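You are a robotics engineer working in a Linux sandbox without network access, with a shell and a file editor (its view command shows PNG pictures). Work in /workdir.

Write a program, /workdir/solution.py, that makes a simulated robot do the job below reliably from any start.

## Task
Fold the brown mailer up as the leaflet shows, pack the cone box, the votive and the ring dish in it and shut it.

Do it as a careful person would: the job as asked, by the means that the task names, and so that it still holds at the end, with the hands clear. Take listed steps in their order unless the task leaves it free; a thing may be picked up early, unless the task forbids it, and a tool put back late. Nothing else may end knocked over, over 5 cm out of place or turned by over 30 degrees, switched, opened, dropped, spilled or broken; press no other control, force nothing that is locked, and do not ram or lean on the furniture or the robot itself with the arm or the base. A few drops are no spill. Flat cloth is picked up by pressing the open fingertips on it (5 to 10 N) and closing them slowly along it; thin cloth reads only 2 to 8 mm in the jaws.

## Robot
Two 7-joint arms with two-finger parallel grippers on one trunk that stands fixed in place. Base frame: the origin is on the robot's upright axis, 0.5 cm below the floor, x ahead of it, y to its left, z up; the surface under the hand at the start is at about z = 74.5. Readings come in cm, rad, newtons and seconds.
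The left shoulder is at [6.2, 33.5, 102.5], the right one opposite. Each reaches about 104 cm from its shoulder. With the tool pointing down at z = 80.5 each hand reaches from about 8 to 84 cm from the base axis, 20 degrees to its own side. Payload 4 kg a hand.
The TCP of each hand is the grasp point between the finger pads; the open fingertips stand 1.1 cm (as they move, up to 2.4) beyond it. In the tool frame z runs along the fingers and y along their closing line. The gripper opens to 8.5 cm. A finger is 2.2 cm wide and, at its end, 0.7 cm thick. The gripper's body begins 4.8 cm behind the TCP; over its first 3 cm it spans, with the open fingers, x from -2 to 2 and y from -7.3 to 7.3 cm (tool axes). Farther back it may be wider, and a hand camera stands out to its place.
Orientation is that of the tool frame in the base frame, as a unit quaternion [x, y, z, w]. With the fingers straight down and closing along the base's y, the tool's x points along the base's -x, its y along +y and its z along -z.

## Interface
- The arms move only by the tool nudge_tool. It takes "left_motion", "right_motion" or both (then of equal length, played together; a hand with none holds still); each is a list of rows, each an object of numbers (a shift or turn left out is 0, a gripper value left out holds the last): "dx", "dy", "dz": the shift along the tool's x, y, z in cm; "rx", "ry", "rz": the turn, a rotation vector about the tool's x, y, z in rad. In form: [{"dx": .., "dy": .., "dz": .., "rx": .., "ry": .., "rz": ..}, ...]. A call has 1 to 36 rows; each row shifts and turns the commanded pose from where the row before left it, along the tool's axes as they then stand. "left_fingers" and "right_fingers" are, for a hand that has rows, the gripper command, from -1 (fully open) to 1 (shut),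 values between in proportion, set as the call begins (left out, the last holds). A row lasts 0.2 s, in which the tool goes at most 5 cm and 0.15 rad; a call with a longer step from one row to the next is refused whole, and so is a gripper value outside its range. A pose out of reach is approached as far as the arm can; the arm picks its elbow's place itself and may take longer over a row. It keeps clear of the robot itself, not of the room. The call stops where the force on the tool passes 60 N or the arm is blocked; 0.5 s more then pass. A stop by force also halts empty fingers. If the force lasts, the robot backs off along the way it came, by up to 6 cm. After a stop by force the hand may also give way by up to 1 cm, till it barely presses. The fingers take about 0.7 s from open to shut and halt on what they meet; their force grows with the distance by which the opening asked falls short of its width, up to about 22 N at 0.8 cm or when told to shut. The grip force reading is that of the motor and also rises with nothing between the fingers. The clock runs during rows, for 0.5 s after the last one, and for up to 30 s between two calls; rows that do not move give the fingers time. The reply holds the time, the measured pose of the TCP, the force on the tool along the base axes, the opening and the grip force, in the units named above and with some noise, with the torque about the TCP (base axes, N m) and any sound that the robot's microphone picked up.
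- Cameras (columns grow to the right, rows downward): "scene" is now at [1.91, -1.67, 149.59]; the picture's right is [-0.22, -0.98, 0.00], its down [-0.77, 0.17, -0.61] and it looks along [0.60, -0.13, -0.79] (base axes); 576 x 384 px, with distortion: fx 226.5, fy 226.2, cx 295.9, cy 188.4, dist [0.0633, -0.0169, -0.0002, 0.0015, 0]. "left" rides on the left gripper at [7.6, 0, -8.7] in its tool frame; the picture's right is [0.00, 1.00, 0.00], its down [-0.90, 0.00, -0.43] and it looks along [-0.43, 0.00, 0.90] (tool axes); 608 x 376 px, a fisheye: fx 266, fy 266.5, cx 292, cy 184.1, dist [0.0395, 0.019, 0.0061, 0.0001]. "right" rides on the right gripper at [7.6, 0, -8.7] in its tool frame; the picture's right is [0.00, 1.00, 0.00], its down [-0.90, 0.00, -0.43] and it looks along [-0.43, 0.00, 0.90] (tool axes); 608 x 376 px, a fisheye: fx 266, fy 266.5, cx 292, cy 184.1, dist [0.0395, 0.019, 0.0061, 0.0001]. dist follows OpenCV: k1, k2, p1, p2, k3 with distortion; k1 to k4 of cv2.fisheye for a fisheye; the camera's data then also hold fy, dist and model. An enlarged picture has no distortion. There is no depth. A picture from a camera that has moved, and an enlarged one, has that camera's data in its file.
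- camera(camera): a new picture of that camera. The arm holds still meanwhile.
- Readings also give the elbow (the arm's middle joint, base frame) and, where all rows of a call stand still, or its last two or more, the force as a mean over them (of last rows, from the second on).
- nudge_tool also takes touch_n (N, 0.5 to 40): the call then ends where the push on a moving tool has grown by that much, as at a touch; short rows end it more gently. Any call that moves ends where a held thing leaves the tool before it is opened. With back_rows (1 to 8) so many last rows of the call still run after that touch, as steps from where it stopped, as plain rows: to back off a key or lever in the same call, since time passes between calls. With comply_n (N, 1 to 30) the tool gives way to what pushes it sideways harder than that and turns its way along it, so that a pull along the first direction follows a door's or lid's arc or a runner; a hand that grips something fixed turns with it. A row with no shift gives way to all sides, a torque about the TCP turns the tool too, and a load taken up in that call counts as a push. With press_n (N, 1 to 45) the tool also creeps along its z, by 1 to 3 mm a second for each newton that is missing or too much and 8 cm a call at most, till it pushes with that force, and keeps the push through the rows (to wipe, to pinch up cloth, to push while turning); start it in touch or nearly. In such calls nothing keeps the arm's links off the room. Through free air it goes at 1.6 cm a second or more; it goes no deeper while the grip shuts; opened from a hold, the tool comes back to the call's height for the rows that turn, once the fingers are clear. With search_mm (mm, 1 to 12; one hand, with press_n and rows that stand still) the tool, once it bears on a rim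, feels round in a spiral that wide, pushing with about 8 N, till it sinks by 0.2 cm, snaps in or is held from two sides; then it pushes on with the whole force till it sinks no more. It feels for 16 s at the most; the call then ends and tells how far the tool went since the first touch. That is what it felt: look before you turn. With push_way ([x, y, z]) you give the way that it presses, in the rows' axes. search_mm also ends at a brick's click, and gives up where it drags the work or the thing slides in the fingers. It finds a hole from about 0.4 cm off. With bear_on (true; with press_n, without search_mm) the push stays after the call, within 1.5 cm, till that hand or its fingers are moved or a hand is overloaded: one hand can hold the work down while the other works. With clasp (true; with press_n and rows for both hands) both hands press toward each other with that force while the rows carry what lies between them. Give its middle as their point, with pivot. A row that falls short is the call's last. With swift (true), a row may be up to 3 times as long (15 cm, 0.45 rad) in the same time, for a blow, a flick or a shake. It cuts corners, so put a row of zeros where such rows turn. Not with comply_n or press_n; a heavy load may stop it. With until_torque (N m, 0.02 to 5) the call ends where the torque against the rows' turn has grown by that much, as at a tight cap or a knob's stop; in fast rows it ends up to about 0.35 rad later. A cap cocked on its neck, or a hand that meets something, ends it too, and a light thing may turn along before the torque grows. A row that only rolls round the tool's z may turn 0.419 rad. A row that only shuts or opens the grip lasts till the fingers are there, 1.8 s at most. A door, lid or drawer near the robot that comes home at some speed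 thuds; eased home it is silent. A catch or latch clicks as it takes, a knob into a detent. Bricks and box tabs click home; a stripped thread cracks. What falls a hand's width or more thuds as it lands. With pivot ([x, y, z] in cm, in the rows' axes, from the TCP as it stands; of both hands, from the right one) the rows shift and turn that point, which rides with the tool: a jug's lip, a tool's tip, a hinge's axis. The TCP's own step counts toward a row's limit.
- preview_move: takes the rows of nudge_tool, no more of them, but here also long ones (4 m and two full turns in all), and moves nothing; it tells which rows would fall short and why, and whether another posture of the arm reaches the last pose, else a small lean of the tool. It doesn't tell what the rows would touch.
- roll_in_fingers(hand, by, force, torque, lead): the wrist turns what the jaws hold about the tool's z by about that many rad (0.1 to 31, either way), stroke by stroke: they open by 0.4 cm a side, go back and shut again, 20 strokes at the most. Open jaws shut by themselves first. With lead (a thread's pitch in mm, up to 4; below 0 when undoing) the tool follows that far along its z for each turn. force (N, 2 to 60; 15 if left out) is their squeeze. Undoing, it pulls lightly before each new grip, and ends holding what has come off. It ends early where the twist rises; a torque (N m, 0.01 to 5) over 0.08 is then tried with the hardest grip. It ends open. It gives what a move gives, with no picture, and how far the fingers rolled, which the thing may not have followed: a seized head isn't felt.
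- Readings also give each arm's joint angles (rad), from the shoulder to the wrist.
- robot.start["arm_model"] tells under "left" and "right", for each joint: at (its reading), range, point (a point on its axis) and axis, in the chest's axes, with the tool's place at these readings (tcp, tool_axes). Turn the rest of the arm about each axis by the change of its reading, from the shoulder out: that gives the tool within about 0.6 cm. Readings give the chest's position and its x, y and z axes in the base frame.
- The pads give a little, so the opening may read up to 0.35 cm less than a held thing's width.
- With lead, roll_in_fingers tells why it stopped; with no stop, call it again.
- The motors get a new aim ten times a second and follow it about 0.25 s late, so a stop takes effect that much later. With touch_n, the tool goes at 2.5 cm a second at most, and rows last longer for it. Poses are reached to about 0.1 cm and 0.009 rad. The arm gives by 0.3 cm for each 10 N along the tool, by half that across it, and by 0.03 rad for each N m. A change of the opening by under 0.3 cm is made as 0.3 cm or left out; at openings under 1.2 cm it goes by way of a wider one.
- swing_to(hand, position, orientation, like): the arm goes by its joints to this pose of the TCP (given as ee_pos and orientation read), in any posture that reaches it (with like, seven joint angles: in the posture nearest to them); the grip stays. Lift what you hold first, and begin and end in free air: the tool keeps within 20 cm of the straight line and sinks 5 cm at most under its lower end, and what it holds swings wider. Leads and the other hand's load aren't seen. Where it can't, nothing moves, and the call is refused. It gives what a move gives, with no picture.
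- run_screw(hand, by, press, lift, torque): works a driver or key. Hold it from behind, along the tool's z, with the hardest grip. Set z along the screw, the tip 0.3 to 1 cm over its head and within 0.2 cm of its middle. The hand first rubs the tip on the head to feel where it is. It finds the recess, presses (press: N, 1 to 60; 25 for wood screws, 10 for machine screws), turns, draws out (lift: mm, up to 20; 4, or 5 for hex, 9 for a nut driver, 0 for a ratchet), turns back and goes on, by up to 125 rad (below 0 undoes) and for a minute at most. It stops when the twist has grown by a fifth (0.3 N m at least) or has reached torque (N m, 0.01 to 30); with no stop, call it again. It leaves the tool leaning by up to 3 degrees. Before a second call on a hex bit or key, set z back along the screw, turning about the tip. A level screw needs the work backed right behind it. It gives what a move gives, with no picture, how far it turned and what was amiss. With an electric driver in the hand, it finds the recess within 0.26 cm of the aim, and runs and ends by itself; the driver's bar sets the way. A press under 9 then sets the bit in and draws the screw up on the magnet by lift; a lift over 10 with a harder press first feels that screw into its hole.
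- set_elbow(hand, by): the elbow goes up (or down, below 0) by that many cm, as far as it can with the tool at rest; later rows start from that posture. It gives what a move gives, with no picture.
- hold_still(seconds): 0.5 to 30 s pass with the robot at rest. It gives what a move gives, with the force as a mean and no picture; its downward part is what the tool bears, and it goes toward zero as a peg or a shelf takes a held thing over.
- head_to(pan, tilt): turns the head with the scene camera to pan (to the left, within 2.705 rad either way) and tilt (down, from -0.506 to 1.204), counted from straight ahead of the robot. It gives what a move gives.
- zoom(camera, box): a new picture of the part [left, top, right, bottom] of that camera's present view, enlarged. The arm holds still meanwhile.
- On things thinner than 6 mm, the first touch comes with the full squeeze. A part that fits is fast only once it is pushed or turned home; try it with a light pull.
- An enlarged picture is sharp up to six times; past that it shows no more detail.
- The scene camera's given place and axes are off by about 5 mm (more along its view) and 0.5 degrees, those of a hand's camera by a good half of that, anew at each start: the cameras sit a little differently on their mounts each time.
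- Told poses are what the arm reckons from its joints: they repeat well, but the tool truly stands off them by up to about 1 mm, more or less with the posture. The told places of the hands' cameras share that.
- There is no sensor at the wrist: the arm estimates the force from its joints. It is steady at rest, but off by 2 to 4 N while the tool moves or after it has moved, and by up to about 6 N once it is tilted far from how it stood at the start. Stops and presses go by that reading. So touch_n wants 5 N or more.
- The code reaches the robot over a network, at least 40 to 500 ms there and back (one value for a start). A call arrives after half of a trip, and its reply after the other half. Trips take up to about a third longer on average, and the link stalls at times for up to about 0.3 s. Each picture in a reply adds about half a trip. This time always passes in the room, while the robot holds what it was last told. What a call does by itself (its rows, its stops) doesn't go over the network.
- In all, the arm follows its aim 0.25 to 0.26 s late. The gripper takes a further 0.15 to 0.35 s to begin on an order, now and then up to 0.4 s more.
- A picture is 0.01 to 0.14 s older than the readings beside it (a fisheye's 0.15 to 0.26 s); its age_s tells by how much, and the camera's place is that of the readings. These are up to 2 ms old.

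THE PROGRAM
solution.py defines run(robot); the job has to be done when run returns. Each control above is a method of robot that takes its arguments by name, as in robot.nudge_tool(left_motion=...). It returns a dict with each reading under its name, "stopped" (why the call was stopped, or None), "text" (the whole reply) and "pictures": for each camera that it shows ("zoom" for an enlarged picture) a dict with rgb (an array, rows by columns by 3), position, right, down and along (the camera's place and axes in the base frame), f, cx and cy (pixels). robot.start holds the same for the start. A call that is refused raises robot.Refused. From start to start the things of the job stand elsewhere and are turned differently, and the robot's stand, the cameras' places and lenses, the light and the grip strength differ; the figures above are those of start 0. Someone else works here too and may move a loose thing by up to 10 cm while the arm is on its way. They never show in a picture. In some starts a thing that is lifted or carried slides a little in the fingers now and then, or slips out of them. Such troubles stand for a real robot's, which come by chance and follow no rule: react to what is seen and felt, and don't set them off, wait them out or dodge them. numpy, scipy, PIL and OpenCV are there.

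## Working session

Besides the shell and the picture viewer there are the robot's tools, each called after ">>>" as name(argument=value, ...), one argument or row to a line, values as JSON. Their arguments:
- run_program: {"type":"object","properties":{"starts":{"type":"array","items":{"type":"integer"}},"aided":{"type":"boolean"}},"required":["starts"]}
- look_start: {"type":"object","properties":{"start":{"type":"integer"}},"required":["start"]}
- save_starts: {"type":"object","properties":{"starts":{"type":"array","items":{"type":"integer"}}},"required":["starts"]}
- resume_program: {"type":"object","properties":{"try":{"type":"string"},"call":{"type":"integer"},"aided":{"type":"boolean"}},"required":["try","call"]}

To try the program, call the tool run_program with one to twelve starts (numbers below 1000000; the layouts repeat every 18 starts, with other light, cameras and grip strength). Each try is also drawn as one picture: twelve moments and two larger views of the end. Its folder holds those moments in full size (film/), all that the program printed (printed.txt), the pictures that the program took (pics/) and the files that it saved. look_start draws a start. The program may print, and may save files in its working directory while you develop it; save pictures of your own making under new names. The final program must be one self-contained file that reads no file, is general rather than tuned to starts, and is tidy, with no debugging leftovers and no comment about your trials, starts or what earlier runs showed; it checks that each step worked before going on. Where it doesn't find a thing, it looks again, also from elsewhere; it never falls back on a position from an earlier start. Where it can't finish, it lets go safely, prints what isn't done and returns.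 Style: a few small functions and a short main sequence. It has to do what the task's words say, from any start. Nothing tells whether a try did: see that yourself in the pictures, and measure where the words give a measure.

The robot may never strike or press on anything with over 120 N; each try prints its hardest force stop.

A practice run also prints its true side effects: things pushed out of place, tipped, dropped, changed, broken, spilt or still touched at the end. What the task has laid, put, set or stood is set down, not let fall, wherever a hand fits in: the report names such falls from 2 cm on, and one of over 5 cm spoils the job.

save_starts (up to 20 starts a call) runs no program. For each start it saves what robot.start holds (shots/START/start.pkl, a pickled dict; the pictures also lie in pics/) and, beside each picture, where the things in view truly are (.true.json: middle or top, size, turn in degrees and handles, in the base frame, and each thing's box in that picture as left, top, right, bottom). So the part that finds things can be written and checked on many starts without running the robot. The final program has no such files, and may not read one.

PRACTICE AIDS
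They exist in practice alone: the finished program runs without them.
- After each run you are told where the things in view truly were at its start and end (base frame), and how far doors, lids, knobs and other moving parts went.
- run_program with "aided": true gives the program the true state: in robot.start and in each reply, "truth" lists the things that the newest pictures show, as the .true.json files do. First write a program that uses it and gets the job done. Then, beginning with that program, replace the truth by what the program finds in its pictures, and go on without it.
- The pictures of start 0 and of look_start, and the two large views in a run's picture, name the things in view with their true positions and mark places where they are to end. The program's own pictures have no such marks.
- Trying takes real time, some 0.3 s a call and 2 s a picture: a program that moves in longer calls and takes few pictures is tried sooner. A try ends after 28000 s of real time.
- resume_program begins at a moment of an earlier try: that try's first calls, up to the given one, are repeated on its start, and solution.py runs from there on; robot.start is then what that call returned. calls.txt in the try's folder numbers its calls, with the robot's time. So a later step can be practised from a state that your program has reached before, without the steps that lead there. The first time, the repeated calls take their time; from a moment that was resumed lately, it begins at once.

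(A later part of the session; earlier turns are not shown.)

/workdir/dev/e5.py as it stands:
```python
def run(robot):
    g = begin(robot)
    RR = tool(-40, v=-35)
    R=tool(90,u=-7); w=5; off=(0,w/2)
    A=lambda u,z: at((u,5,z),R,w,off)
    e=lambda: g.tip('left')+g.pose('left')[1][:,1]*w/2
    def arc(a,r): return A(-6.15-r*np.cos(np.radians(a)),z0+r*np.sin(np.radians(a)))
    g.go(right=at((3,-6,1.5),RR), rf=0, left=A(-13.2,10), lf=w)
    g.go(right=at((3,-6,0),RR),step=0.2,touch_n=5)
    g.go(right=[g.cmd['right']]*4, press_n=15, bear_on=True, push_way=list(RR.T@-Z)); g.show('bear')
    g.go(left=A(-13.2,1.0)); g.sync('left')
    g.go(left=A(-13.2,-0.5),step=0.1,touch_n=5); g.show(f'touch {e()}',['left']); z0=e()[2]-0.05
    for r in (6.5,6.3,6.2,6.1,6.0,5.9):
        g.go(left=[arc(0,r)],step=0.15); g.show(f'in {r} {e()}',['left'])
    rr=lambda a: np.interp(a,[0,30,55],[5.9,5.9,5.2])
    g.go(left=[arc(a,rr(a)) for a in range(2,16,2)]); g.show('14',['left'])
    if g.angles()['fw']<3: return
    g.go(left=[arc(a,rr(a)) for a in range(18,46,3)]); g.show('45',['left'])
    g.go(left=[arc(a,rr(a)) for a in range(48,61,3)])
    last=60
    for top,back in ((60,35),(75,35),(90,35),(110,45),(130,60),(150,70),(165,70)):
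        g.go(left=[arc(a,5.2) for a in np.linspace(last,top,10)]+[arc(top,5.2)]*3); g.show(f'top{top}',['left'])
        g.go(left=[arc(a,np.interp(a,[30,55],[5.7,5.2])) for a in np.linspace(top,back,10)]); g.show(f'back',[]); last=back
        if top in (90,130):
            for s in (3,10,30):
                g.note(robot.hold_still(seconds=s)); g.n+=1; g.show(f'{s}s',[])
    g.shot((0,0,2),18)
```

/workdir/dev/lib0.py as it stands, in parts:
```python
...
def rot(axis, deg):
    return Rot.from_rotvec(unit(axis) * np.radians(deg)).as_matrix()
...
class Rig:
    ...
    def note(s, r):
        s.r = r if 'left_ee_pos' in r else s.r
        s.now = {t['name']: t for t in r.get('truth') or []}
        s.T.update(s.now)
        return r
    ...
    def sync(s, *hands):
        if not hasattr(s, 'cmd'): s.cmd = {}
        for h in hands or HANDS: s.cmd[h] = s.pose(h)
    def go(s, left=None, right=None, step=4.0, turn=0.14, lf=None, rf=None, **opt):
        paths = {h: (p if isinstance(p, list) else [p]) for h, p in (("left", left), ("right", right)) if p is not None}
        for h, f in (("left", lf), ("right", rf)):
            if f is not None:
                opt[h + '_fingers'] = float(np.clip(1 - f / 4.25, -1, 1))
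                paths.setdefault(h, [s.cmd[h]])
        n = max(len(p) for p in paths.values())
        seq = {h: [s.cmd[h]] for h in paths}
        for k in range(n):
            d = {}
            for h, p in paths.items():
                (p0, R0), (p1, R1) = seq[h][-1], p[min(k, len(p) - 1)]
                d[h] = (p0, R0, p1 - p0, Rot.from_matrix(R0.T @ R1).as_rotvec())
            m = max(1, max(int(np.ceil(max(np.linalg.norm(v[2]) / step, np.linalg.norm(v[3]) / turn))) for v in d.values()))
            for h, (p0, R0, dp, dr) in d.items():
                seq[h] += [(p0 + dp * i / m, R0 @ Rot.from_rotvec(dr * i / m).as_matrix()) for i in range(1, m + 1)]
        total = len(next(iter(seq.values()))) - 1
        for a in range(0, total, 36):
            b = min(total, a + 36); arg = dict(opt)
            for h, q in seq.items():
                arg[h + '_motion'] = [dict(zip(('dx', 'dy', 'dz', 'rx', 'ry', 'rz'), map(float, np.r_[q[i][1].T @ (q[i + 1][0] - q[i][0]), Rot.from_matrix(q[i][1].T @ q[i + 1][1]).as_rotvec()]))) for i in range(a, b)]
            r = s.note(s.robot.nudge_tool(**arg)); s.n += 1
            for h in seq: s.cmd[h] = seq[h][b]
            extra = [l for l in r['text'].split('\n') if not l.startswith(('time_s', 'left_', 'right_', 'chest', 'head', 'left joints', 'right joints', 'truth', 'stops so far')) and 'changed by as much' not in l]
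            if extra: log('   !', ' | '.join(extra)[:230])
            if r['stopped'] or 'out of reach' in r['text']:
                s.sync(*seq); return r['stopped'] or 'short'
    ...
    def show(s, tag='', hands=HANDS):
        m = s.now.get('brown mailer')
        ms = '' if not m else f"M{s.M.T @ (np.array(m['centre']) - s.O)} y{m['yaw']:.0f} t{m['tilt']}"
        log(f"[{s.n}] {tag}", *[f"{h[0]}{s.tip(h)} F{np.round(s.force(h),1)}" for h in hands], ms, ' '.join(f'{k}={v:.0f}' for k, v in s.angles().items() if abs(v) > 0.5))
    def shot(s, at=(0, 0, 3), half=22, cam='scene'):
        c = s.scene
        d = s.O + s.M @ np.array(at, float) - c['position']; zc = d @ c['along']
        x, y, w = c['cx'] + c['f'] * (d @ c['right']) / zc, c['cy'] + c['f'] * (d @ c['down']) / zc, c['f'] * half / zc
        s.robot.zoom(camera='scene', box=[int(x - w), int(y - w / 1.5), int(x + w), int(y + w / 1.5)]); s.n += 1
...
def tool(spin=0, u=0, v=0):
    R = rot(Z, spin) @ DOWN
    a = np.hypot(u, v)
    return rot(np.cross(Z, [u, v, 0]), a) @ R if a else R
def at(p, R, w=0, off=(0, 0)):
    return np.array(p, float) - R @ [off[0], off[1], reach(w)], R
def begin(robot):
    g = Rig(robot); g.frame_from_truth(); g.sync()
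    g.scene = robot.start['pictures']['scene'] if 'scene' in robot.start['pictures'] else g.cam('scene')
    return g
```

>>> run_program(
  starts=[0],
  aided=true,
)

```text
start 0: the program ran to its end; ended at 20 s after 12 calls; force stops 0; side effects: mailer is still touched; picture: runs/008_start0/film.png
truly, at the start (base frame, cm): brown mailer middle [46.7, -16.1, 74.7], turned -86.0 degrees; cone box middle [60.7, -36.4, 75.5], turned -120.0 degrees; brown mailer inside top [47.1, -16.1, 74.8], turned -86.0 degrees; votive middle [53.0, 10.9, 75.6], turned -176.0 degrees; ring dish middle [70.8, -34.3, 75.4], turned 152.0 degrees; drain pin middle [47.6, 18.8, 77.3], turned -89.0 degrees; drain pin middle [42.8, 18.7, 77.3], turned -89.0 degrees; brown mailer left inner wall middle [45.2, 3.2, 74.7], turned to 0.0 degrees (shut 90.0, open 0.0); drain pin middle [52.4, 18.9, 77.3], turned -89.0 degrees; brown mailer left wall top middle [45.5, -0.1, 74.7], turned to 0.0 degrees (shut 90.0, open 0.0); pin block middle [47.6, 18.8, 75.6], turned -89.0 degrees; brown mailer left outer wall middle [45.7, -3.5, 74.7], turned to 0.0 degrees (shut 90.0, open 0.0); brown mailer left back ear middle [54.8, -3.5, 74.7], turned to 0.0 degrees (shut 90.0, open 0.0); brown mailer left front ear middle [36.7, -4.8, 74.7], turned to -0.0 degrees (shut 90.0, open 0.0); brown mailer right inner wall middle [48.1, -35.4, 74.7], turned to 0.0 degrees (shut 90.0, open 0.0); planter core middle [45.4, 26.2, 76.7], turned 91.0 degrees
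truly, at the end (base frame, cm): brown mailer middle [46.8, -16.1, 74.7], turned -86.0 degrees; cone box middle [60.7, -36.4, 75.5], turned -120.0 degrees; brown mailer inside top [47.2, -16.0, 74.8], turned -86.0 degrees; votive middle [53.0, 10.9, 75.6], turned -176.0 degrees; ring dish middle [70.8, -34.3, 75.4], turned 152.0 degrees; brown mailer front wall middle [37.6, -16.7, 74.7], turned to 1.0 degrees (shut 90.0, open 0.0); brown mailer right outer wall middle [47.6, -28.7, 74.7], turned to 0.0 degrees (shut 90.0, open 0.0); brown mailer right back ear middle [56.6, -27.4, 74.7], turned to 0.0 degrees (shut 90.0, open 0.0); brown mailer left front ear middle [36.9, -4.7, 74.7], turned to 0.0 degrees (shut 90.0, open 0.0); brown mailer right wall top middle [47.8, -32.1, 74.7], turned to -0.0 degrees (shut 90.0, open 0.0); brown mailer back wall middle [56.0, -15.5, 74.7], turned to 0.0 degrees (shut 90.0, open 0.0); brown mailer right inner wall middle [48.0, -35.4, 74.7], turned to -0.0 degrees (shut 90.0, open 0.0); brown mailer left outer wall middle [45.9, -3.4, 74.7], turned to 0.0 degrees (shut 90.0, open 0.0); brown mailer right front ear middle [38.5, -28.6, 74.7], turned to 0.0 degrees (shut 90.0, open 0.0); brown mailer left wall top middle [45.7, -0.1, 74.7], turned to 0.0 degrees (shut 90.0, open 0.0); brown mailer right lid wing middle [65.8, -25.6, 74.7], turned to 0.0 degrees (shut 90.0, open 0.0)
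truly, parts that move: brown mailer left inner wall turns from 90 (shut) to 0 (open) degrees: 0 at the start, 0 to 0 on the way, 0 at the end; brown mailer left wall top turns from 90 (shut) to 0 (open) degrees: 0 at the start, 0 to 0 on the way, 0 at the end; brown mailer left outer wall turns from 90 (shut) to 0 (open) degrees: 0 at the start, 0 to 0 on the way, 0 at the end; brown mailer left back ear turns from 90 (shut) to 0 (open) degrees: 0 at the start, 0 to 0 on the way, 0 at the end; brown mailer left front ear turns from 90 (shut) to 0 (open) degrees: -0 at the start, -0 to -0 on the way, 0 at the end; brown mailer right inner wall turns from 90 (shut) to 0 (open) degrees: 0 at the start, 0 to 0 on the way, -0 at the end; brown mailer right outer wall turns from 90 (shut) to 0 (open) degrees: 0 at the start, 0 to 0 on the way, 0 at the end; brown mailer right back ear turns from 90 (shut) to 0 (open) degrees: 0 at the start, 0 to 0 on the way, 0 at the end
```

```bash
cd /workdir && dev/l
```

```text
/workdir/runs/008_start0
[3] bear l[-10.8    5.07  10.35] F[ 0.3  1.1 -0.5] r[ 3.05 -5.95  0.67] F[-5.2  0.9 16.2] M[0.  0.  0.2] y-86 t0 
[5] touch [-13.23   5.08   0.08] l[-10.75   5.08   0.4 ] F[1.2 1.4 0.8] M[0.  0.  0.2] y-86 t0 
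[6] in 6.5 [-12.69   5.     0.07] l[-10.21   5.     0.37] F[-0.9  3.5  1.3] M[0.  0.  0.2] y-86 t0 
[7] in 6.3 [-12.44   5.05   0.07] l[-9.95  5.05  0.37] F[-1.4  1.2 -0.9] M[0.  0.  0.2] y-86 t0 
[8] in 6.2 [-12.35   5.02   0.11] l[-9.86  5.01  0.41] F[-0.9  1.8 -0.3] M[0.  0.  0.2] y-86 t0 
[9] in 6.1 [-12.3    4.97   0.11] l[-9.82  4.97  0.41] F[-1.9  1.8 -0.2] M[0.  0.  0.2] y-86 t0 
[10] in 6.0 [-12.27   4.96   0.08] l[-9.79  4.96  0.37] F[-3.1  1.4  0.1] M[0.  0.  0.2] y-86 t0 
[11] in 5.9 [-12.19   5.03   0.1 ] l[-9.7   5.02  0.39] F[-3.9  2.4 -1. ] M[0.  0.  0.2] y-86 t0 
[12] 14 l[-9.38  4.99  1.77] F[-1.2  1.4 -1.5] M[ 0.1  -0.01  0.2 ] y-86 t0 fw=1
```

```bash
cd /workdir && sed -i 's/RR = tool(-40, v=-35)/RR = tool(-90, v=-40)/; s/at((3,-6,1.5),RR), rf=0/at((5,-6,1.5),RR,8.5)/; s/at((3,-6,0),RR)/at((5,-6,0),RR,8.5)/' dev/e5.py; cat dev/lib0.py dev/e5.py > solution.py
```

```text
(no output)
```

>>> run_program(
  starts=[0],
  aided=true,
)

```text
start 0: the program ran to its end; ended at 63 s after 17 calls; force stops 0; side effects: none; picture: runs/009_start0/film.png
truly, at the start (base frame, cm): brown mailer middle [46.7, -16.1, 74.7], turned -86.0 degrees; cone box middle [60.7, -36.4, 75.5], turned -120.0 degrees; brown mailer inside top [47.1, -16.1, 74.8], turned -86.0 degrees; votive middle [53.0, 10.9, 75.6], turned -176.0 degrees; ring dish middle [70.8, -34.3, 75.4], turned 152.0 degrees; drain pin middle [47.6, 18.8, 77.3], turned -89.0 degrees; drain pin middle [42.8, 18.7, 77.3], turned -89.0 degrees; brown mailer left inner wall middle [45.2, 3.2, 74.7], turned to 0.0 degrees (shut 90.0, open 0.0); drain pin middle [52.4, 18.9, 77.3], turned -89.0 degrees; brown mailer left wall top middle [45.5, -0.1, 74.7], turned to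 0.0 degrees (shut 90.0, open 0.0); pin block middle [47.6, 18.8, 75.6], turned -89.0 degrees; brown mailer left outer wall middle [45.7, -3.5, 74.7], turned to 0.0 degrees (shut 90.0, open 0.0); brown mailer left back ear middle [54.8, -3.5, 74.7], turned to 0.0 degrees (shut 90.0, open 0.0); brown mailer left front ear middle [36.7, -4.8, 74.7], turned to -0.0 degrees (shut 90.0, open 0.0); brown mailer right inner wall middle [48.1, -35.4, 74.7], turned to 0.0 degrees (shut 90.0, open 0.0); planter core middle [45.4, 26.2, 76.7], turned 91.0 degrees
truly, at the end (base frame, cm): brown mailer middle [47.0, -16.1, 74.7], turned -86.0 degrees; cone box middle [60.7, -36.4, 75.5], turned -120.0 degrees; brown mailer inside top [47.4, -16.1, 74.8], turned -86.0 degrees; votive middle [53.0, 10.9, 75.6], turned -176.0 degrees; ring dish middle [70.8, -34.3, 75.4], turned 152.0 degrees; brown mailer front wall middle [37.8, -16.7, 74.7], turned to -0.0 degrees (shut 90.0, open 0.0); brown mailer right outer wall middle [47.8, -28.7, 74.7], turned to 0.0 degrees (shut 90.0, open 0.0); brown mailer left front ear middle [37.1, -4.8, 74.7], turned to 0.0 degrees (shut 90.0, open 0.0); brown mailer right wall top middle [48.1, -32.1, 74.7], turned to -0.0 degrees (shut 90.0, open 0.0); brown mailer right back ear middle [56.9, -27.4, 74.7], turned to 0.0 degrees (shut 90.0, open 0.0); brown mailer right inner wall middle [48.3, -35.4, 74.7], turned to -0.0 degrees (shut 90.0, open 0.0); brown mailer left outer wall middle [46.1, -3.5, 74.7], turned to 0.0 degrees (shut 90.0, open 0.0); brown mailer right front ear middle [38.8, -28.7, 74.7], turned to 0.0 degrees (shut 90.0, open 0.0); brown mailer back wall middle [56.2, -15.5, 74.7], turned to -0.0 degrees (shut 90.0, open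 0.0); brown mailer left wall top middle [45.9, -0.1, 74.7], turned to -0.0 degrees (shut 90.0, open 0.0); brown mailer right lid wing middle [66.0, -25.5, 74.7], turned to 0.0 degrees (shut 90.0, open 0.0)
truly, parts that move: brown mailer left inner wall turns from 90 (shut) to 0 (open) degrees: 0 at the start, 0 to 0 on the way, 0 at the end; brown mailer left wall top turns from 90 (shut) to 0 (open) degrees: 0 at the start, 0 to 0 on the way, -0 at the end; brown mailer left outer wall turns from 90 (shut) to 0 (open) degrees: 0 at the start, 0 to 0 on the way, 0 at the end; brown mailer left back ear turns from 90 (shut) to 0 (open) degrees: 0 at the start, 0 to 0 on the way, 0 at the end; brown mailer left front ear turns from 90 (shut) to 0 (open) degrees: -0 at the start, -0 to -0 on the way, 0 at the end; brown mailer right inner wall turns from 90 (shut) to 0 (open) degrees: 0 at the start, 0 to 0 on the way, -0 at the end; brown mailer right outer wall turns from 90 (shut) to 0 (open) degrees: 0 at the start, 0 to 0 on the way, 0 at the end; brown mailer right wall top turns from 90 (shut) to 0 (open) degrees: 0 at the start, 0 to 0 on the way, -0 at the end
```

```bash
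cd /workdir && dev/l
```

```text
/workdir/runs/009_start0
   ! right hand out of reach, approached as far as the arm can: row 9 (row 9: joint 6, 7 at its end (1 is at the shoulder); short by 1.1 cm and 0.052 rad)
[4] bear l[-7.96  9.5  14.79] F[ 0.1  2.6 -0.8] r[  2.58 -10.88   6.43] F[0.1 0.7 1.6] M[0.  0.  0.2] y-86 t0 
   ! stopped in row 1 (left hand): the arm was blocked (arm near the other arm); the commanded pose is now the measured one
[10] touch [-13.03   5.41   0.08] l[-10.55   5.43   0.4 ] F[-0.2  0.6  0.4] M[0.  0.  0.2] y-86 t0 
[11] in 6.5 [-12.64   4.98   0.08] l[-10.16   4.99   0.39] F[-1.1  1.3  2.4] M[0.  0.  0.2] y-86 t0 
[12] in 6.3 [-12.51   4.98   0.08] l[-10.03   4.99   0.38] F[-1.7  0.3  1.4] M[0.  0.  0.2] y-86 t0 
[13] in 6.2 [-12.25   5.04   0.08] l[-9.77  5.05  0.39] F[-1.4  0.1  0.3] M[0.  0.  0.2] y-86 t0 
[14] in 6.1 [-12.26   5.04   0.09] l[-9.78  5.05  0.4 ] F[-0.9  0.2 -0.5] M[0.  0.  0.2] y-86 t0 
[15] in 6.0 [-12.22   5.01   0.09] l[-9.74  5.02  0.39] F[-2.2  1.2  1.8] M[0.  0.  0.2] y-86 t0 
[16] in 5.9 [-11.98   5.06   0.07] l[-9.5   5.07  0.38] F[-0.3 -0.7  0.2] M[ 0.2  -0.01  0.2 ] y-86 t0 
[17] 14 l[-9.47  5.04  1.12] F[-0.8  1.  -1.8] M[ 0.3  -0.02  0.2 ] y-86 t0 
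```

```bash
cd /workdir && sed -i 's/^    g.go(right=at((5,-6,1.5),RR,8.5)/    g.go(right=[at((3,-16,20),tool(s),8.5) for s in (90,180,270)])\n&/' dev/e5.py; cat dev/lib0.py dev/e5.py > solution.py
```

```text
(no output)
```

>>> run_program(
  starts=[0],
  aided=true,
)

```text
start 0: the program ran to its end; ended at 31 s after 13 calls; force stops 0; side effects: mailer is still touched; mailer back is still touched; picture: runs/010_start0/film.png
truly, at the start (base frame, cm): brown mailer middle [46.7, -16.1, 74.7], turned -86.0 degrees; cone box middle [60.7, -36.4, 75.5], turned -120.0 degrees; brown mailer inside top [47.1, -16.1, 74.8], turned -86.0 degrees; votive middle [53.0, 10.9, 75.6], turned -176.0 degrees; ring dish middle [70.8, -34.3, 75.4], turned 152.0 degrees; drain pin middle [47.6, 18.8, 77.3], turned -89.0 degrees; drain pin middle [42.8, 18.7, 77.3], turned -89.0 degrees; brown mailer left inner wall middle [45.2, 3.2, 74.7], turned to 0.0 degrees (shut 90.0, open 0.0); drain pin middle [52.4, 18.9, 77.3], turned -89.0 degrees; brown mailer left wall top middle [45.5, -0.1, 74.7], turned to 0.0 degrees (shut 90.0, open 0.0); pin block middle [47.6, 18.8, 75.6], turned -89.0 degrees; brown mailer left outer wall middle [45.7, -3.5, 74.7], turned to 0.0 degrees (shut 90.0, open 0.0); brown mailer left back ear middle [54.8, -3.5, 74.7], turned to 0.0 degrees (shut 90.0, open 0.0); brown mailer left front ear middle [36.7, -4.8, 74.7], turned to -0.0 degrees (shut 90.0, open 0.0); brown mailer right inner wall middle [48.1, -35.4, 74.7], turned to 0.0 degrees (shut 90.0, open 0.0); planter core middle [45.4, 26.2, 76.7], turned 91.0 degrees
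truly, at the end (base frame, cm): brown mailer middle [46.8, -16.2, 74.7], turned -86.0 degrees; cone box middle [60.7, -36.4, 75.5], turned -120.0 degrees; brown mailer inside top [47.2, -16.1, 74.8], turned -86.0 degrees; votive middle [53.0, 10.9, 75.6], turned -176.0 degrees; ring dish middle [70.8, -34.3, 75.4], turned 152.0 degrees; brown mailer front wall middle [37.7, -16.8, 74.7], turned to 1.3 degrees (shut 90.0, open 0.0); brown mailer back wall middle [56.0, -15.6, 74.7], turned to -0.0 degrees (shut 90.0, open 0.0); brown mailer right back ear middle [56.7, -27.6, 74.7], turned to 0.0 degrees (shut 90.0, open 0.0); brown mailer left front ear middle [37.0, -4.8, 74.7], turned to 0.0 degrees (shut 90.0, open 0.0); brown mailer right outer wall middle [47.7, -28.8, 74.7], turned to 0.0 degrees (shut 90.0, open 0.0); brown mailer right wall top middle [47.9, -32.2, 74.7], turned to -0.0 degrees (shut 90.0, open 0.0); brown mailer left outer wall middle [46.0, -3.6, 74.7], turned to 0.0 degrees (shut 90.0, open 0.0); brown mailer right lid wing middle [65.9, -25.7, 74.7], turned to 0.0 degrees (shut 90.0, open 0.0); brown mailer lid middle [65.1, -15.0, 74.7], turned to 0.0 degrees (shut 90.0, open 0.0); brown mailer right inner wall middle [48.1, -35.5, 74.7], turned to -0.0 degrees (shut 90.0, open 0.0); brown mailer left wall top middle [45.8, -0.2, 74.7], turned to 0.0 degrees (shut 90.0, open 0.0)
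truly, parts that move: brown mailer left inner wall turns from 90 (shut) to 0 (open) degrees: 0 at the start, 0 to 0 on the way, 0 at the end; brown mailer left wall top turns from 90 (shut) to 0 (open) degrees: 0 at the start, 0 to 0 on the way, 0 at the end; brown mailer left outer wall turns from 90 (shut) to 0 (open) degrees: 0 at the start, 0 to 0 on the way, 0 at the end; brown mailer left back ear turns from 90 (shut) to 0 (open) degrees: 0 at the start, 0 to 0 on the way, 0 at the end; brown mailer left front ear turns from 90 (shut) to 0 (open) degrees: -0 at the start, -0 to -0 on the way, 0 at the end; brown mailer right inner wall turns from 90 (shut) to 0 (open) degrees: 0 at the start, 0 to 0 on the way, -0 at the end; brown mailer right wall top turns from 90 (shut) to 0 (open) degrees: 0 at the start, 0 to 0 on the way, -0 at the end; brown mailer right outer wall turns from 90 (shut) to 0 (open) degrees: 0 at the start, 0 to 0 on the way, 0 at the end
```

```bash
cd /workdir && dev/l
```

```text
/workdir/runs/010_start0
   ! the right upper arm leant on something, up to 70 N | hardest press of base, trunk or arm so far: 69 N | stopped in row 12 (right hand): the arm was blocked (upper arm on something outside); the commanded pose is now the measured o
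   ! the right upper arm leant on something, up to 64 N | hardest press of base, trunk or arm so far: 69 N | stopped in row 16 (right hand): the arm was blocked (upper arm on something outside); the commanded pose is now the measured o
   ! the right upper arm leant on something, up to 8 N | hardest press of base, trunk or arm so far: 69 N
[4] bear l[-10.51   5.6   10.73] F[0.2 0.7 0. ] r[ 5.31 -5.13  0.88] F[-2.7 -1.7 15.9] M[-0.11 -0.09  0.2 ] y-86 t0 
   ! hardest press of base, trunk or arm so far: 69 N
   ! hardest press of base, trunk or arm so far: 69 N
[6] touch [-13.23   5.06   0.07] l[-10.75   5.05   0.37] F[0.3 1.3 1.1] M[-0.11 -0.09  0.2 ] y-86 t0 
   ! hardest press of base, trunk or arm so far: 69 N
[7] in 6.5 [-12.61   4.93   0.08] l[-10.14   4.94   0.39] F[-0.2  2.2  1.2] M[-0.11 -0.09  0.2 ] y-86 t0 
   ! hardest press of base, trunk or arm so far: 69 N
[8] in 6.3 [-12.43   4.98   0.05] l[-9.95  5.    0.36] F[-0.6  0.2  0.6] M[-0.11 -0.09  0.2 ] y-86 t0 
   ! hardest press of base, trunk or arm so far: 69 N
[9] in 6.2 [-12.36   4.98   0.11] l[-9.88  4.99  0.42] F[-0.8  0.4  0.8] M[-0.11 -0.09  0.2 ] y-86 t0 
   ! hardest press of base, trunk or arm so far: 69 N
[10] in 6.1 [-12.28   4.96   0.07] l[-9.8   4.97  0.38] F[-3.   0.7  2. ] M[-0.11 -0.09  0.2 ] y-86 t0 
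   ! hardest press of base, trunk or arm so far: 69 N
[11] in 6.0 [-12.26   4.96   0.08] l[-9.78  4.97  0.38] F[-3.8 -0.3  2.1] M[-0.11 -0.09  0.2 ] y-86 t0 
   ! hardest press of base, trunk or arm so far: 69 N
[12] in 5.9 [-12.12   5.05   0.06] l[-9.64  5.06  0.37] F[-3.7  0.7  0.2] M[ 0.09 -0.11  0.2 ] y-86 t0 
   ! hardest press of base, trunk or arm so far: 69 N
[13] 14 l[-9.3   4.97  1.78] F[-0.7  2.5 -2.2] M[ 0.09 -0.11  0.2 ] y-86 t0 fw=1
```

```bash
cd /workdir && python3 - <<'E'
s=open('dev/e5.py').read()
s=s.replace("    g.go(right=[at((3,-16,20),tool(s),8.5) for s in (90,180,270)])\n","")
s=s.replace("RR = tool(-90, v=-40)","RR = tool(0, u=5, v=-25)").replace("at((5,-6,1.5),RR,8.5)","at((4.5,-1,1.5),RR), rf=0").replace("at((5,-6,0),RR,8.5)","at((4.5,-1,0),RR)")
s=s.replace("A=lambda u,z: at((u,5,z),R,w,off)","A=lambda u,z: at((u,3-np.clip(u+12.45,0,0.4)*0.4,z),R,w,off)").replace("R=tool(90,u=-7)","R=rot(X,0)@tool(270,u=-7)")
s=s.replace("    g.go(right=at((4.5,-1,1.5)","    g.go(left=[at((-8,15,20),tool(s),8.5) for s in (90,180,270)])\n    g.go(right=at((4.5,-1,1.5)")
s=s.replace("((60,35),(75,35),(90,35),(110,45),(130,60),(150,70),(165,70))","((60,35),(75,35),(90,35),(110,45),(130,60),(150,70))")
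s=s.replace("def arc(a,r): return A(-6.15-r*np.cos(np.radians(a)),z0+r*np.sin(np.radians(a)))","def arc(a,r): return A(-6.15-r*np.cos(np.radians(a)),z0+r*np.sin(np.radians(a)),tool(270,u=-np.interp(a,[30,90],[7,35])))").replace("lambda u,z:","lambda u,z,R=R:")
open('dev/e5.py','w').write(s)
E
sed -i "s/'truth', 'stops so far'/'truth', 'stops so far', 'hardest press'/" dev/lib0.py; cat dev/lib0.py dev/e5.py > solution.py
```

```text
(no output)
```

>>> run_program(
  starts=[0],
  aided=true,
)

```text
start 0: the program ran to its end; ended at 28 s after 13 calls; force stops 0; side effects: mailer is still touched; picture: runs/011_start0/film.png
truly, at the start (base frame, cm): brown mailer middle [46.7, -16.1, 74.7], turned -86.0 degrees; cone box middle [60.7, -36.4, 75.5], turned -120.0 degrees; brown mailer inside top [47.1, -16.1, 74.8], turned -86.0 degrees; votive middle [53.0, 10.9, 75.6], turned -176.0 degrees; ring dish middle [70.8, -34.3, 75.4], turned 152.0 degrees; drain pin middle [47.6, 18.8, 77.3], turned -89.0 degrees; drain pin middle [42.8, 18.7, 77.3], turned -89.0 degrees; brown mailer left inner wall middle [45.2, 3.2, 74.7], turned to 0.0 degrees (shut 90.0, open 0.0); drain pin middle [52.4, 18.9, 77.3], turned -89.0 degrees; brown mailer left wall top middle [45.5, -0.1, 74.7], turned to 0.0 degrees (shut 90.0, open 0.0); pin block middle [47.6, 18.8, 75.6], turned -89.0 degrees; brown mailer left outer wall middle [45.7, -3.5, 74.7], turned to 0.0 degrees (shut 90.0, open 0.0); brown mailer left back ear middle [54.8, -3.5, 74.7], turned to 0.0 degrees (shut 90.0, open 0.0); brown mailer left front ear middle [36.7, -4.8, 74.7], turned to -0.0 degrees (shut 90.0, open 0.0); brown mailer right inner wall middle [48.1, -35.4, 74.7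], turned to 0.0 degrees (shut 90.0, open 0.0); planter core middle [45.4, 26.2, 76.7], turned 91.0 degrees
truly, at the end (base frame, cm): brown mailer middle [46.7, -16.1, 74.7], turned -86.0 degrees; cone box middle [60.7, -36.4, 75.5], turned -120.0 degrees; brown mailer inside top [47.1, -16.1, 74.8], turned -86.0 degrees; votive middle [53.0, 10.9, 75.6], turned -176.0 degrees; ring dish middle [70.8, -34.3, 75.4], turned 152.0 degrees; brown mailer back wall middle [55.9, -15.4, 74.7], turned to 0.0 degrees (shut 90.0, open 0.0); brown mailer front wall middle [37.5, -16.8, 74.7], turned to -0.0 degrees (shut 90.0, open 0.0); brown mailer left front ear middle [36.7, -4.8, 74.7], turned to 0.0 degrees (shut 90.0, open 0.0); brown mailer right back ear middle [56.6, -27.4, 74.7], turned to 0.0 degrees (shut 90.0, open 0.0); brown mailer right outer wall middle [47.6, -28.7, 74.7], turned to 0.0 degrees (shut 90.0, open 0.0); brown mailer lid middle [64.9, -14.7, 74.7], turned to -0.0 degrees (shut 90.0, open 0.0); brown mailer left back ear middle [54.8, -3.5, 74.7], turned to 0.0 degrees (shut 90.0, open 0.0); brown mailer right wall top middle [47.9, -32.1, 74.7], turned to -0.0 degrees (shut 90.0, open 0.0); brown mailer left outer wall middle [45.7, -3.5, 74.7], turned to 0.0 degrees (shut 90.0, open 0.0); brown mailer right front ear middle [38.5, -28.7, 74.7], turned to 0.0 degrees (shut 90.0, open 0.0); brown mailer right lid wing middle [65.8, -25.4, 74.7], turned to 0.0 degrees (shut 90.0, open 0.0)
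truly, parts that move: brown mailer left inner wall turns from 90 (shut) to 0 (open) degrees: 0 at the start, 0 to 0 on the way, 0 at the end; brown mailer left wall top turns from 90 (shut) to 0 (open) degrees: 0 at the start, 0 to 0 on the way, 0 at the end; brown mailer left outer wall turns from 90 (shut) to 0 (open) degrees: 0 at the start, 0 to 0 on the way, 0 at the end; brown mailer left back ear turns from 90 (shut) to 0 (open) degrees: 0 at the start, 0 to 0 on the way, 0 at the end; brown mailer left front ear turns from 90 (shut) to 0 (open) degrees: -0 at the start, -0 to -0 on the way, 0 at the end; brown mailer right inner wall turns from 90 (shut) to 0 (open) degrees: 0 at the start, 0 to 0 on the way, 0 at the end; brown mailer front wall turns from 90 (shut) to 0 (open) degrees: 0 at the start, 0 to 0 on the way, -0 at the end; brown mailer back wall turns from 90 (shut) to 0 (open) degrees: -0 at the start, -0 to -0 on the way, 0 at the end
```

```bash
cd /workdir && dev/l
```

```text
/workdir/runs/011_start0
[4] bear l[-15.74   3.03   9.72] F[0.  1.6 0.2] r[ 4.54 -0.99  0.32] F[-5.3 -1.8 17.2] M[0.  0.  0.2] y-86 t0 
[6] touch [-13.34   3.02  -0.05] l[-15.82   3.02  -0.34] F[1.5 0.3 0.9] M[0.  0.  0.2] y-86 t0 
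[7] in 6.5 [-13.21   2.95  -0.04] l[-15.69   2.96  -0.32] F[-7.4  1.2  2.7] M[0.  0.  0.2] y-86 t0 
[8] in 6.3 [-13.2    2.95  -0.05] l[-15.68   2.96  -0.33] F[-9.   2.2  3.8] M[0.  0.  0.2] y-86 t0 
[9] in 6.2 [-13.17   2.94  -0.05] l[-15.66   2.96  -0.33] F[-10.1   2.3   1.8] M[0.  0.  0.2] y-86 t0 
[10] in 6.1 [-13.17   2.94  -0.05] l[-15.66   2.96  -0.33] F[-11.7   3.3   2.6] M[0.  0.  0.2] y-86 t0 
[11] in 6.0 [-13.17   2.95  -0.05] l[-15.66   2.98  -0.32] F[-12.7   4.    3. ] M[0.  0.  0.2] y-86 t0 
[12] in 5.9 [-13.29   2.94  -0.03] l[-15.77   2.98  -0.31] F[-16.9   5.2   5.8] M[0.  0.  0.2] y-86 t0 
   ! stopped in row 7 (left hand): the held thing left the tool; the commanded pose is now the measured one
[13] 14 l[-14.34   2.81   0.93] F[ 0.2  0.7 -2.1] M[0.  0.  0.2] y-86 t0 
```

```bash
cd /workdir && sed -i 's/off=(0,w\/2)/off=(0,-w\/2)/; s/g.tip(.left.)+g.pose/g.tip("left")-g.pose/' dev/e5.py; cat dev/lib0.py dev/e5.py > solution.py
```

```text
(no output)
```

>>> run_program(
  starts=[0],
  aided=true,
)

```text
start 0: the program ran to its end; ended at 165 s after 34 calls; force stops 0; side effects: mailer is still touched; picture: runs/012_start0/film.png
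truly, at the start (base frame, cm): brown mailer middle [46.7, -16.1, 74.7], turned -86.0 degrees; cone box middle [60.7, -36.4, 75.5], turned -120.0 degrees; brown mailer inside top [47.1, -16.1, 74.8], turned -86.0 degrees; votive middle [53.0, 10.9, 75.6], turned -176.0 degrees; ring dish middle [70.8, -34.3, 75.4], turned 152.0 degrees; drain pin middle [47.6, 18.8, 77.3], turned -89.0 degrees; drain pin middle [42.8, 18.7, 77.3], turned -89.0 degrees; brown mailer left inner wall middle [45.2, 3.2, 74.7], turned to 0.0 degrees (shut 90.0, open 0.0); drain pin middle [52.4, 18.9, 77.3], turned -89.0 degrees; brown mailer left wall top middle [45.5, -0.1, 74.7], turned to 0.0 degrees (shut 90.0, open 0.0); pin block middle [47.6, 18.8, 75.6], turned -89.0 degrees; brown mailer left outer wall middle [45.7, -3.5, 74.7], turned to 0.0 degrees (shut 90.0, open 0.0); brown mailer left back ear middle [54.8, -3.5, 74.7], turned to 0.0 degrees (shut 90.0, open 0.0); brown mailer left front ear middle [36.7, -4.8, 74.7], turned to -0.0 degrees (shut 90.0, open 0.0); brown mailer right inner wall middle [48.1, -35.4, 74.7], turned to 0.0 degrees (shut 90.0, open 0.0); planter core middle [45.4, 26.2, 76.7], turned 91.0 degrees
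truly, at the end (base frame, cm): brown mailer middle [47.1, -16.0, 74.7], turned -86.0 degrees; cone box middle [60.7, -36.4, 75.5], turned -120.0 degrees; brown mailer inside top [47.5, -16.0, 74.8], turned -86.0 degrees; votive middle [53.0, 10.9, 75.6], turned -176.0 degrees; ring dish middle [70.8, -34.3, 75.4], turned 152.0 degrees; brown mailer back wall middle [56.3, -15.4, 74.7], turned to 0.0 degrees (shut 90.0, open 0.0); brown mailer front wall middle [38.2, -16.6, 75.9], turned to 23.3 degrees (shut 90.0, open 0.0); brown mailer right back ear middle [57.0, -27.4, 74.7], turned to 0.1 degrees (shut 90.0, open 0.0); brown mailer left front ear middle [37.5, -4.7, 75.8], turned to -0.0 degrees (shut 90.0, open 0.0); brown mailer right outer wall middle [48.0, -28.7, 74.7], turned to 0.8 degrees (shut 90.0, open 0.0); brown mailer lid middle [65.3, -14.8, 74.7], turned to -0.0 degrees (shut 90.0, open 0.0); brown mailer left outer wall middle [46.3, -3.4, 74.7], turned to 0.8 degrees (shut 90.0, open 0.0); brown mailer left back ear middle [55.3, -3.5, 74.7], turned to 0.1 degrees (shut 90.0, open 0.0); brown mailer right wall top middle [48.2, -32.0, 74.8], turned to -0.0 degrees (shut 90.0, open 0.0); brown mailer right front ear middle [39.1, -28.6, 75.8], turned to -0.0 degrees (shut 90.0, open 0.0); brown mailer right lid wing middle [66.1, -25.5, 74.7], turned to 0.0 degrees (shut 90.0, open 0.0)
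truly, parts that move: brown mailer left inner wall turns from 90 (shut) to 0 (open) degrees: 0 at the start, 0 to 0 on the way, 0 at the end; brown mailer left wall top turns from 90 (shut) to 0 (open) degrees: 0 at the start, 0 to 0 on the way, -0 at the end; brown mailer left outer wall turns from 90 (shut) to 0 (open) degrees: 0 at the start, 0 to 1.2 on the way, 0.8 at the end; brown mailer left back ear turns from 90 (shut) to 0 (open) degrees: 0 at the start, 0 to 0.1 on the way, 0.1 at the end; brown mailer left front ear turns from 90 (shut) to 0 (open) degrees: -0 at the start, -0 to -0 on the way, -0 at the end; brown mailer right inner wall turns from 90 (shut) to 0 (open) degrees: 0 at the start, 0 to 0 on the way, 0 at the end; brown mailer front wall turns from 90 (shut) to 0 (open) degrees: 0 at the start, 0 to 47.2 on the way, 23.3 at the end; brown mailer back wall turns from 90 (shut) to 0 (open) degrees: -0 at the start, -0 to 4.7 on the way, 0 at the end
```

```bash
cd /workdir && dev/l
```

```text
/workdir/runs/012_start0
[4] bear l[-10.78   2.99  10.31] F[ 0.8  1.3 -1.1] r[ 4.51 -1.02  0.32] F[-5.4 -2.2 16.5] M[0.  0.  0.2] y-86 t0 
[6] touch [-13.23   3.03   0.07] l[-10.74   3.02   0.37] F[1.7 0.5 0.9] M[0.  0.  0.2] y-86 t0 
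[7] in 6.5 [-12.72   2.95   0.06] l[-10.24   2.95   0.36] F[-1.8  0.4  0.9] M[0.  0.  0.2] y-86 t0 
[8] in 6.3 [-12.57   2.94   0.06] l[-10.08   2.94   0.35] F[-1.7  0.9  2.7] M[0.  0.  0.2] y-86 t0 
[9] in 6.2 [-12.43   2.89   0.07] l[-9.95  2.89  0.36] F[-1.7  1.5  2. ] M[0.  0.  0.2] y-86 t0 
[10] in 6.1 [-12.29   2.86   0.07] l[-9.8   2.86  0.37] F[-0.6  1.2 -0.4] M[0.  0.  0.2] y-86 t0 
[11] in 6.0 [-12.27   2.83   0.07] l[-9.79  2.83  0.37] F[-1.2  1.5  0.6] M[0.  0.  0.2] y-86 t0 
[12] in 5.9 [-12.22   2.85   0.07] l[-9.74  2.85  0.36] F[-2.6  1.6 -0.2] M[0.  0.  0.2] y-86 t0 
[13] 14 l[-9.63  2.89  1.59] F[-3.   2.  -2.9] M[ 0.1  -0.01  0.4 ] y-86 t3 bw=3 fw=4
[14] 45 l[-8.41  2.9   4.34] F[-11.7   5.5  -1.6] M[ 0.5  -0.03  0.7 ] y-86 t5 bw=5 fw=21 low=1 row=1
[16] top60 l[-7.1   2.81  5.54] F[-9.2  4.1  4.1] M[ 0.5  -0.03  0.2 ] y-86 t0 fw=47 low=1 row=1
[17] back M[ 0.5  -0.03  0.2 ] y-86 t0 fw=23 low=1 row=1
[18] top75 l[-5.32  2.76  6.28] F[ 1.4  1.  -0.7] M[ 0.5  -0.03  0.2 ] y-86 t0 fw=23 low=1 row=1
[19] back M[ 0.5  -0.03  0.2 ] y-86 t0 fw=23 low=1 row=1
[20] top90 l[-4.15  2.83  6.63] F[ 0.1  0.8 -0.3] M[ 0.5  -0.03  0.2 ] y-86 t0 fw=23 low=1 row=1
[21] back M[ 0.5  -0.03  0.2 ] y-86 t0 fw=23 low=1 row=1
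[22] 3s M[ 0.5  -0.03  0.2 ] y-86 t0 fw=23 low=1 row=1
[23] 10s M[ 0.5  -0.03  0.2 ] y-86 t0 fw=23 low=1 row=1
[24] 30s M[0.51 0.06 0.2 ] y-86 t0 fw=23 low=1 row=1
[25] top110 l[-2.39  2.75  6.38] F[1.2 1.3 0.6] M[0.41 0.07 0.2 ] y-86 t0 fw=23 low=1 row=1
[26] back M[0.41 0.07 0.2 ] y-86 t0 fw=23 low=1 row=1
[27] top130 l[-0.81  2.77  5.41] F[-0.6  2.1 -0.2] M[0.41 0.07 0.2 ] y-86 t0 fw=23 low=1 row=1
[28] back M[0.41 0.07 0.2 ] y-86 t0 fw=23 low=1 row=1
[29] 3s M[0.41 0.07 0.2 ] y-86 t0 fw=23 low=1 row=1
[30] 10s M[0.41 0.07 0.2 ] y-86 t0 fw=23 low=1 row=1
[31] 30s M[0.41 0.07 0.2 ] y-86 t0 fw=23 low=1 row=1
[32] top150 l[0.34 2.77 4.1 ] F[0.4 2.1 0. ] M[0.41 0.07 0.2 ] y-86 t0 fw=23 low=1 row=1
[33] back M[0.41 0.07 0.2 ] y-86 t0 fw=23 low=1 row=1
```

```bash
cd /workdir
cat > dev/e6.py <<'E'
def run(robot):
    g = begin(robot)
    RR = tool(0, u=12,v=-30)
    w=5; off=(0,-w/2)
    A=lambda u,z,l=35: at((u,4,z),tool(270,u=-l),w,off)
    def arc(a,r): return A(-6.15-r*np.cos(np.radians(a)),0.15+r*np.sin(np.radians(a)))
    g.go(right=at((4,-1,2),RR), left=A(-14,4))
    g.go(right=at((1,-3,1.5),RR), left=A(-14,0.7)); g.sync()
    g.go(right=at((1,-3,0),RR),step=0.2,touch_n=5)
    g.go(right=[g.cmd['right']]*4, press_n=15, bear_on=True, push_way=list(RR.T@-Z)); g.show('bear')
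    g.go(left=A(-11.3,0.7),step=0.5); g.show('under')
    last=7
    for top,back in ((40,10),(60,15),(75,25),(90,35),(110,45),(130,60),(150,70)):
        g.go(left=[arc(a,5.2) for a in np.linspace(last,top,10)]+[arc(top,5.2)]*3); g.show(f'top{top}',['left'])
        if top==110:
            g.go(left=[arc(a,5.2) for a in np.linspace(top,back,10)]); g.show(f'back',[])
            g.go(left=[arc(a,5.2) for a in np.linspace(back,top,10)]); g.note(robot.hold_still(seconds=20)); g.n+=1
        g.go(left=[arc(a,5.2) for a in np.linspace(top,back,10)]); g.show(f'back',['left']); last=back
        if top in (90,):
            for s in (30,):
                g.note(robot.hold_still(seconds=s)); g.n+=1; g.show(f'{s}s',[])
    g.shot((0,0,2),18)
E
cat dev/lib0.py dev/e6.py > solution.py
```

```text
(no output)
```

>>> resume_program(
  try="012_start0",
  call=17,
  aided=true,
)

```text
start 0: the program ran to its end; ended at 123 s after 25 calls; force stops 0; side effects: mailer is still touched; picture: runs/013_start0/film.png
truly, at the start (base frame, cm): brown mailer middle [46.7, -16.1, 74.7], turned -86.0 degrees; cone box middle [60.7, -36.4, 75.5], turned -120.0 degrees; brown mailer inside top [47.1, -16.1, 74.8], turned -86.0 degrees; votive middle [53.0, 10.9, 75.6], turned -176.0 degrees; ring dish middle [70.8, -34.3, 75.4], turned 152.0 degrees; drain pin middle [47.6, 18.8, 77.3], turned -89.0 degrees; drain pin middle [42.8, 18.7, 77.3], turned -89.0 degrees; brown mailer left inner wall middle [45.2, 3.2, 74.7], turned to 0.0 degrees (shut 90.0, open 0.0); drain pin middle [52.4, 18.9, 77.3], turned -89.0 degrees; brown mailer left wall top middle [45.5, -0.1, 74.7], turned to 0.0 degrees (shut 90.0, open 0.0); pin block middle [47.6, 18.8,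 75.6], turned -89.0 degrees; brown mailer left outer wall middle [45.7, -3.5, 74.7], turned to 0.0 degrees (shut 90.0, open 0.0); brown mailer left back ear middle [54.8, -3.5, 74.7], turned to 0.0 degrees (shut 90.0, open 0.0); brown mailer left front ear middle [36.7, -4.8, 74.7], turned to -0.0 degrees (shut 90.0, open 0.0); brown mailer right inner wall middle [48.1, -35.4, 74.7], turned to 0.0 degrees (shut 90.0, open 0.0); planter core middle [45.4, 26.2, 76.7], turned 91.0 degrees
truly, at the end (base frame, cm): brown mailer middle [46.7, -16.0, 74.7], turned -86.0 degrees; cone box middle [60.7, -36.4, 75.5], turned -120.0 degrees; brown mailer inside top [47.1, -16.0, 74.8], turned -86.0 degrees; votive middle [53.0, 10.9, 75.6], turned -176.0 degrees; ring dish middle [70.8, -34.3, 75.4], turned 152.0 degrees; brown mailer front wall middle [37.8, -16.7, 75.9], turned to 23.3 degrees (shut 90.0, open 0.0); brown mailer back wall middle [55.9, -15.4, 74.7], turned to 0.0 degrees (shut 90.0, open 0.0); brown mailer right outer wall middle [47.6, -28.7, 74.7], turned to 0.6 degrees (shut 90.0, open 0.0); brown mailer right back ear middle [56.6, -27.3, 74.7], turned to 0.1 degrees (shut 90.0, open 0.0); brown mailer left front ear middle [37.1, -4.7, 75.8], turned to -0.0 degrees (shut 90.0, open 0.0); brown mailer right wall top middle [47.9, -32.0, 74.7], turned to -0.0 degrees (shut 90.0, open 0.0); brown mailer right front ear middle [38.8, -28.6, 75.8], turned to -0.0 degrees (shut 90.0, open 0.0); brown mailer left outer wall middle [45.8, -3.4, 74.7], turned to 0.5 degrees (shut 90.0, open 0.0); brown mailer right inner wall middle [48.1, -35.4, 74.8], turned to -0.0 degrees (shut 90.0, open 0.0); brown mailer left wall top middle [45.6, 0.0, 74.7], turned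 to -0.0 degrees (shut 90.0, open 0.0); brown mailer lid middle [64.9, -14.7, 74.7], turned to -0.0 degrees (shut 90.0, open 0.0)
truly, parts that move: brown mailer left inner wall turns from 90 (shut) to 0 (open) degrees: 0 at the start, 0 to 0 on the way, 0 at the end; brown mailer left wall top turns from 90 (shut) to 0 (open) degrees: 0 at the start, 0 to 0 on the way, -0 at the end; brown mailer left outer wall turns from 90 (shut) to 0 (open) degrees: 0 at the start, 0 to 1.2 on the way, 0.5 at the end; brown mailer left back ear turns from 90 (shut) to 0 (open) degrees: 0 at the start, 0 to 0.1 on the way, 0.1 at the end; brown mailer left front ear turns from 90 (shut) to 0 (open) degrees: -0 at the start, -0 to -0 on the way, -0 at the end; brown mailer right inner wall turns from 90 (shut) to 0 (open) degrees: 0 at the start, 0 to 0 on the way, -0 at the end; brown mailer front wall turns from 90 (shut) to 0 (open) degrees: 0 at the start, 0 to 47.2 on the way, 23.3 at the end; brown mailer back wall turns from 90 (shut) to 0 (open) degrees: -0 at the start, -0 to 4.7 on the way, 0 at the end
```

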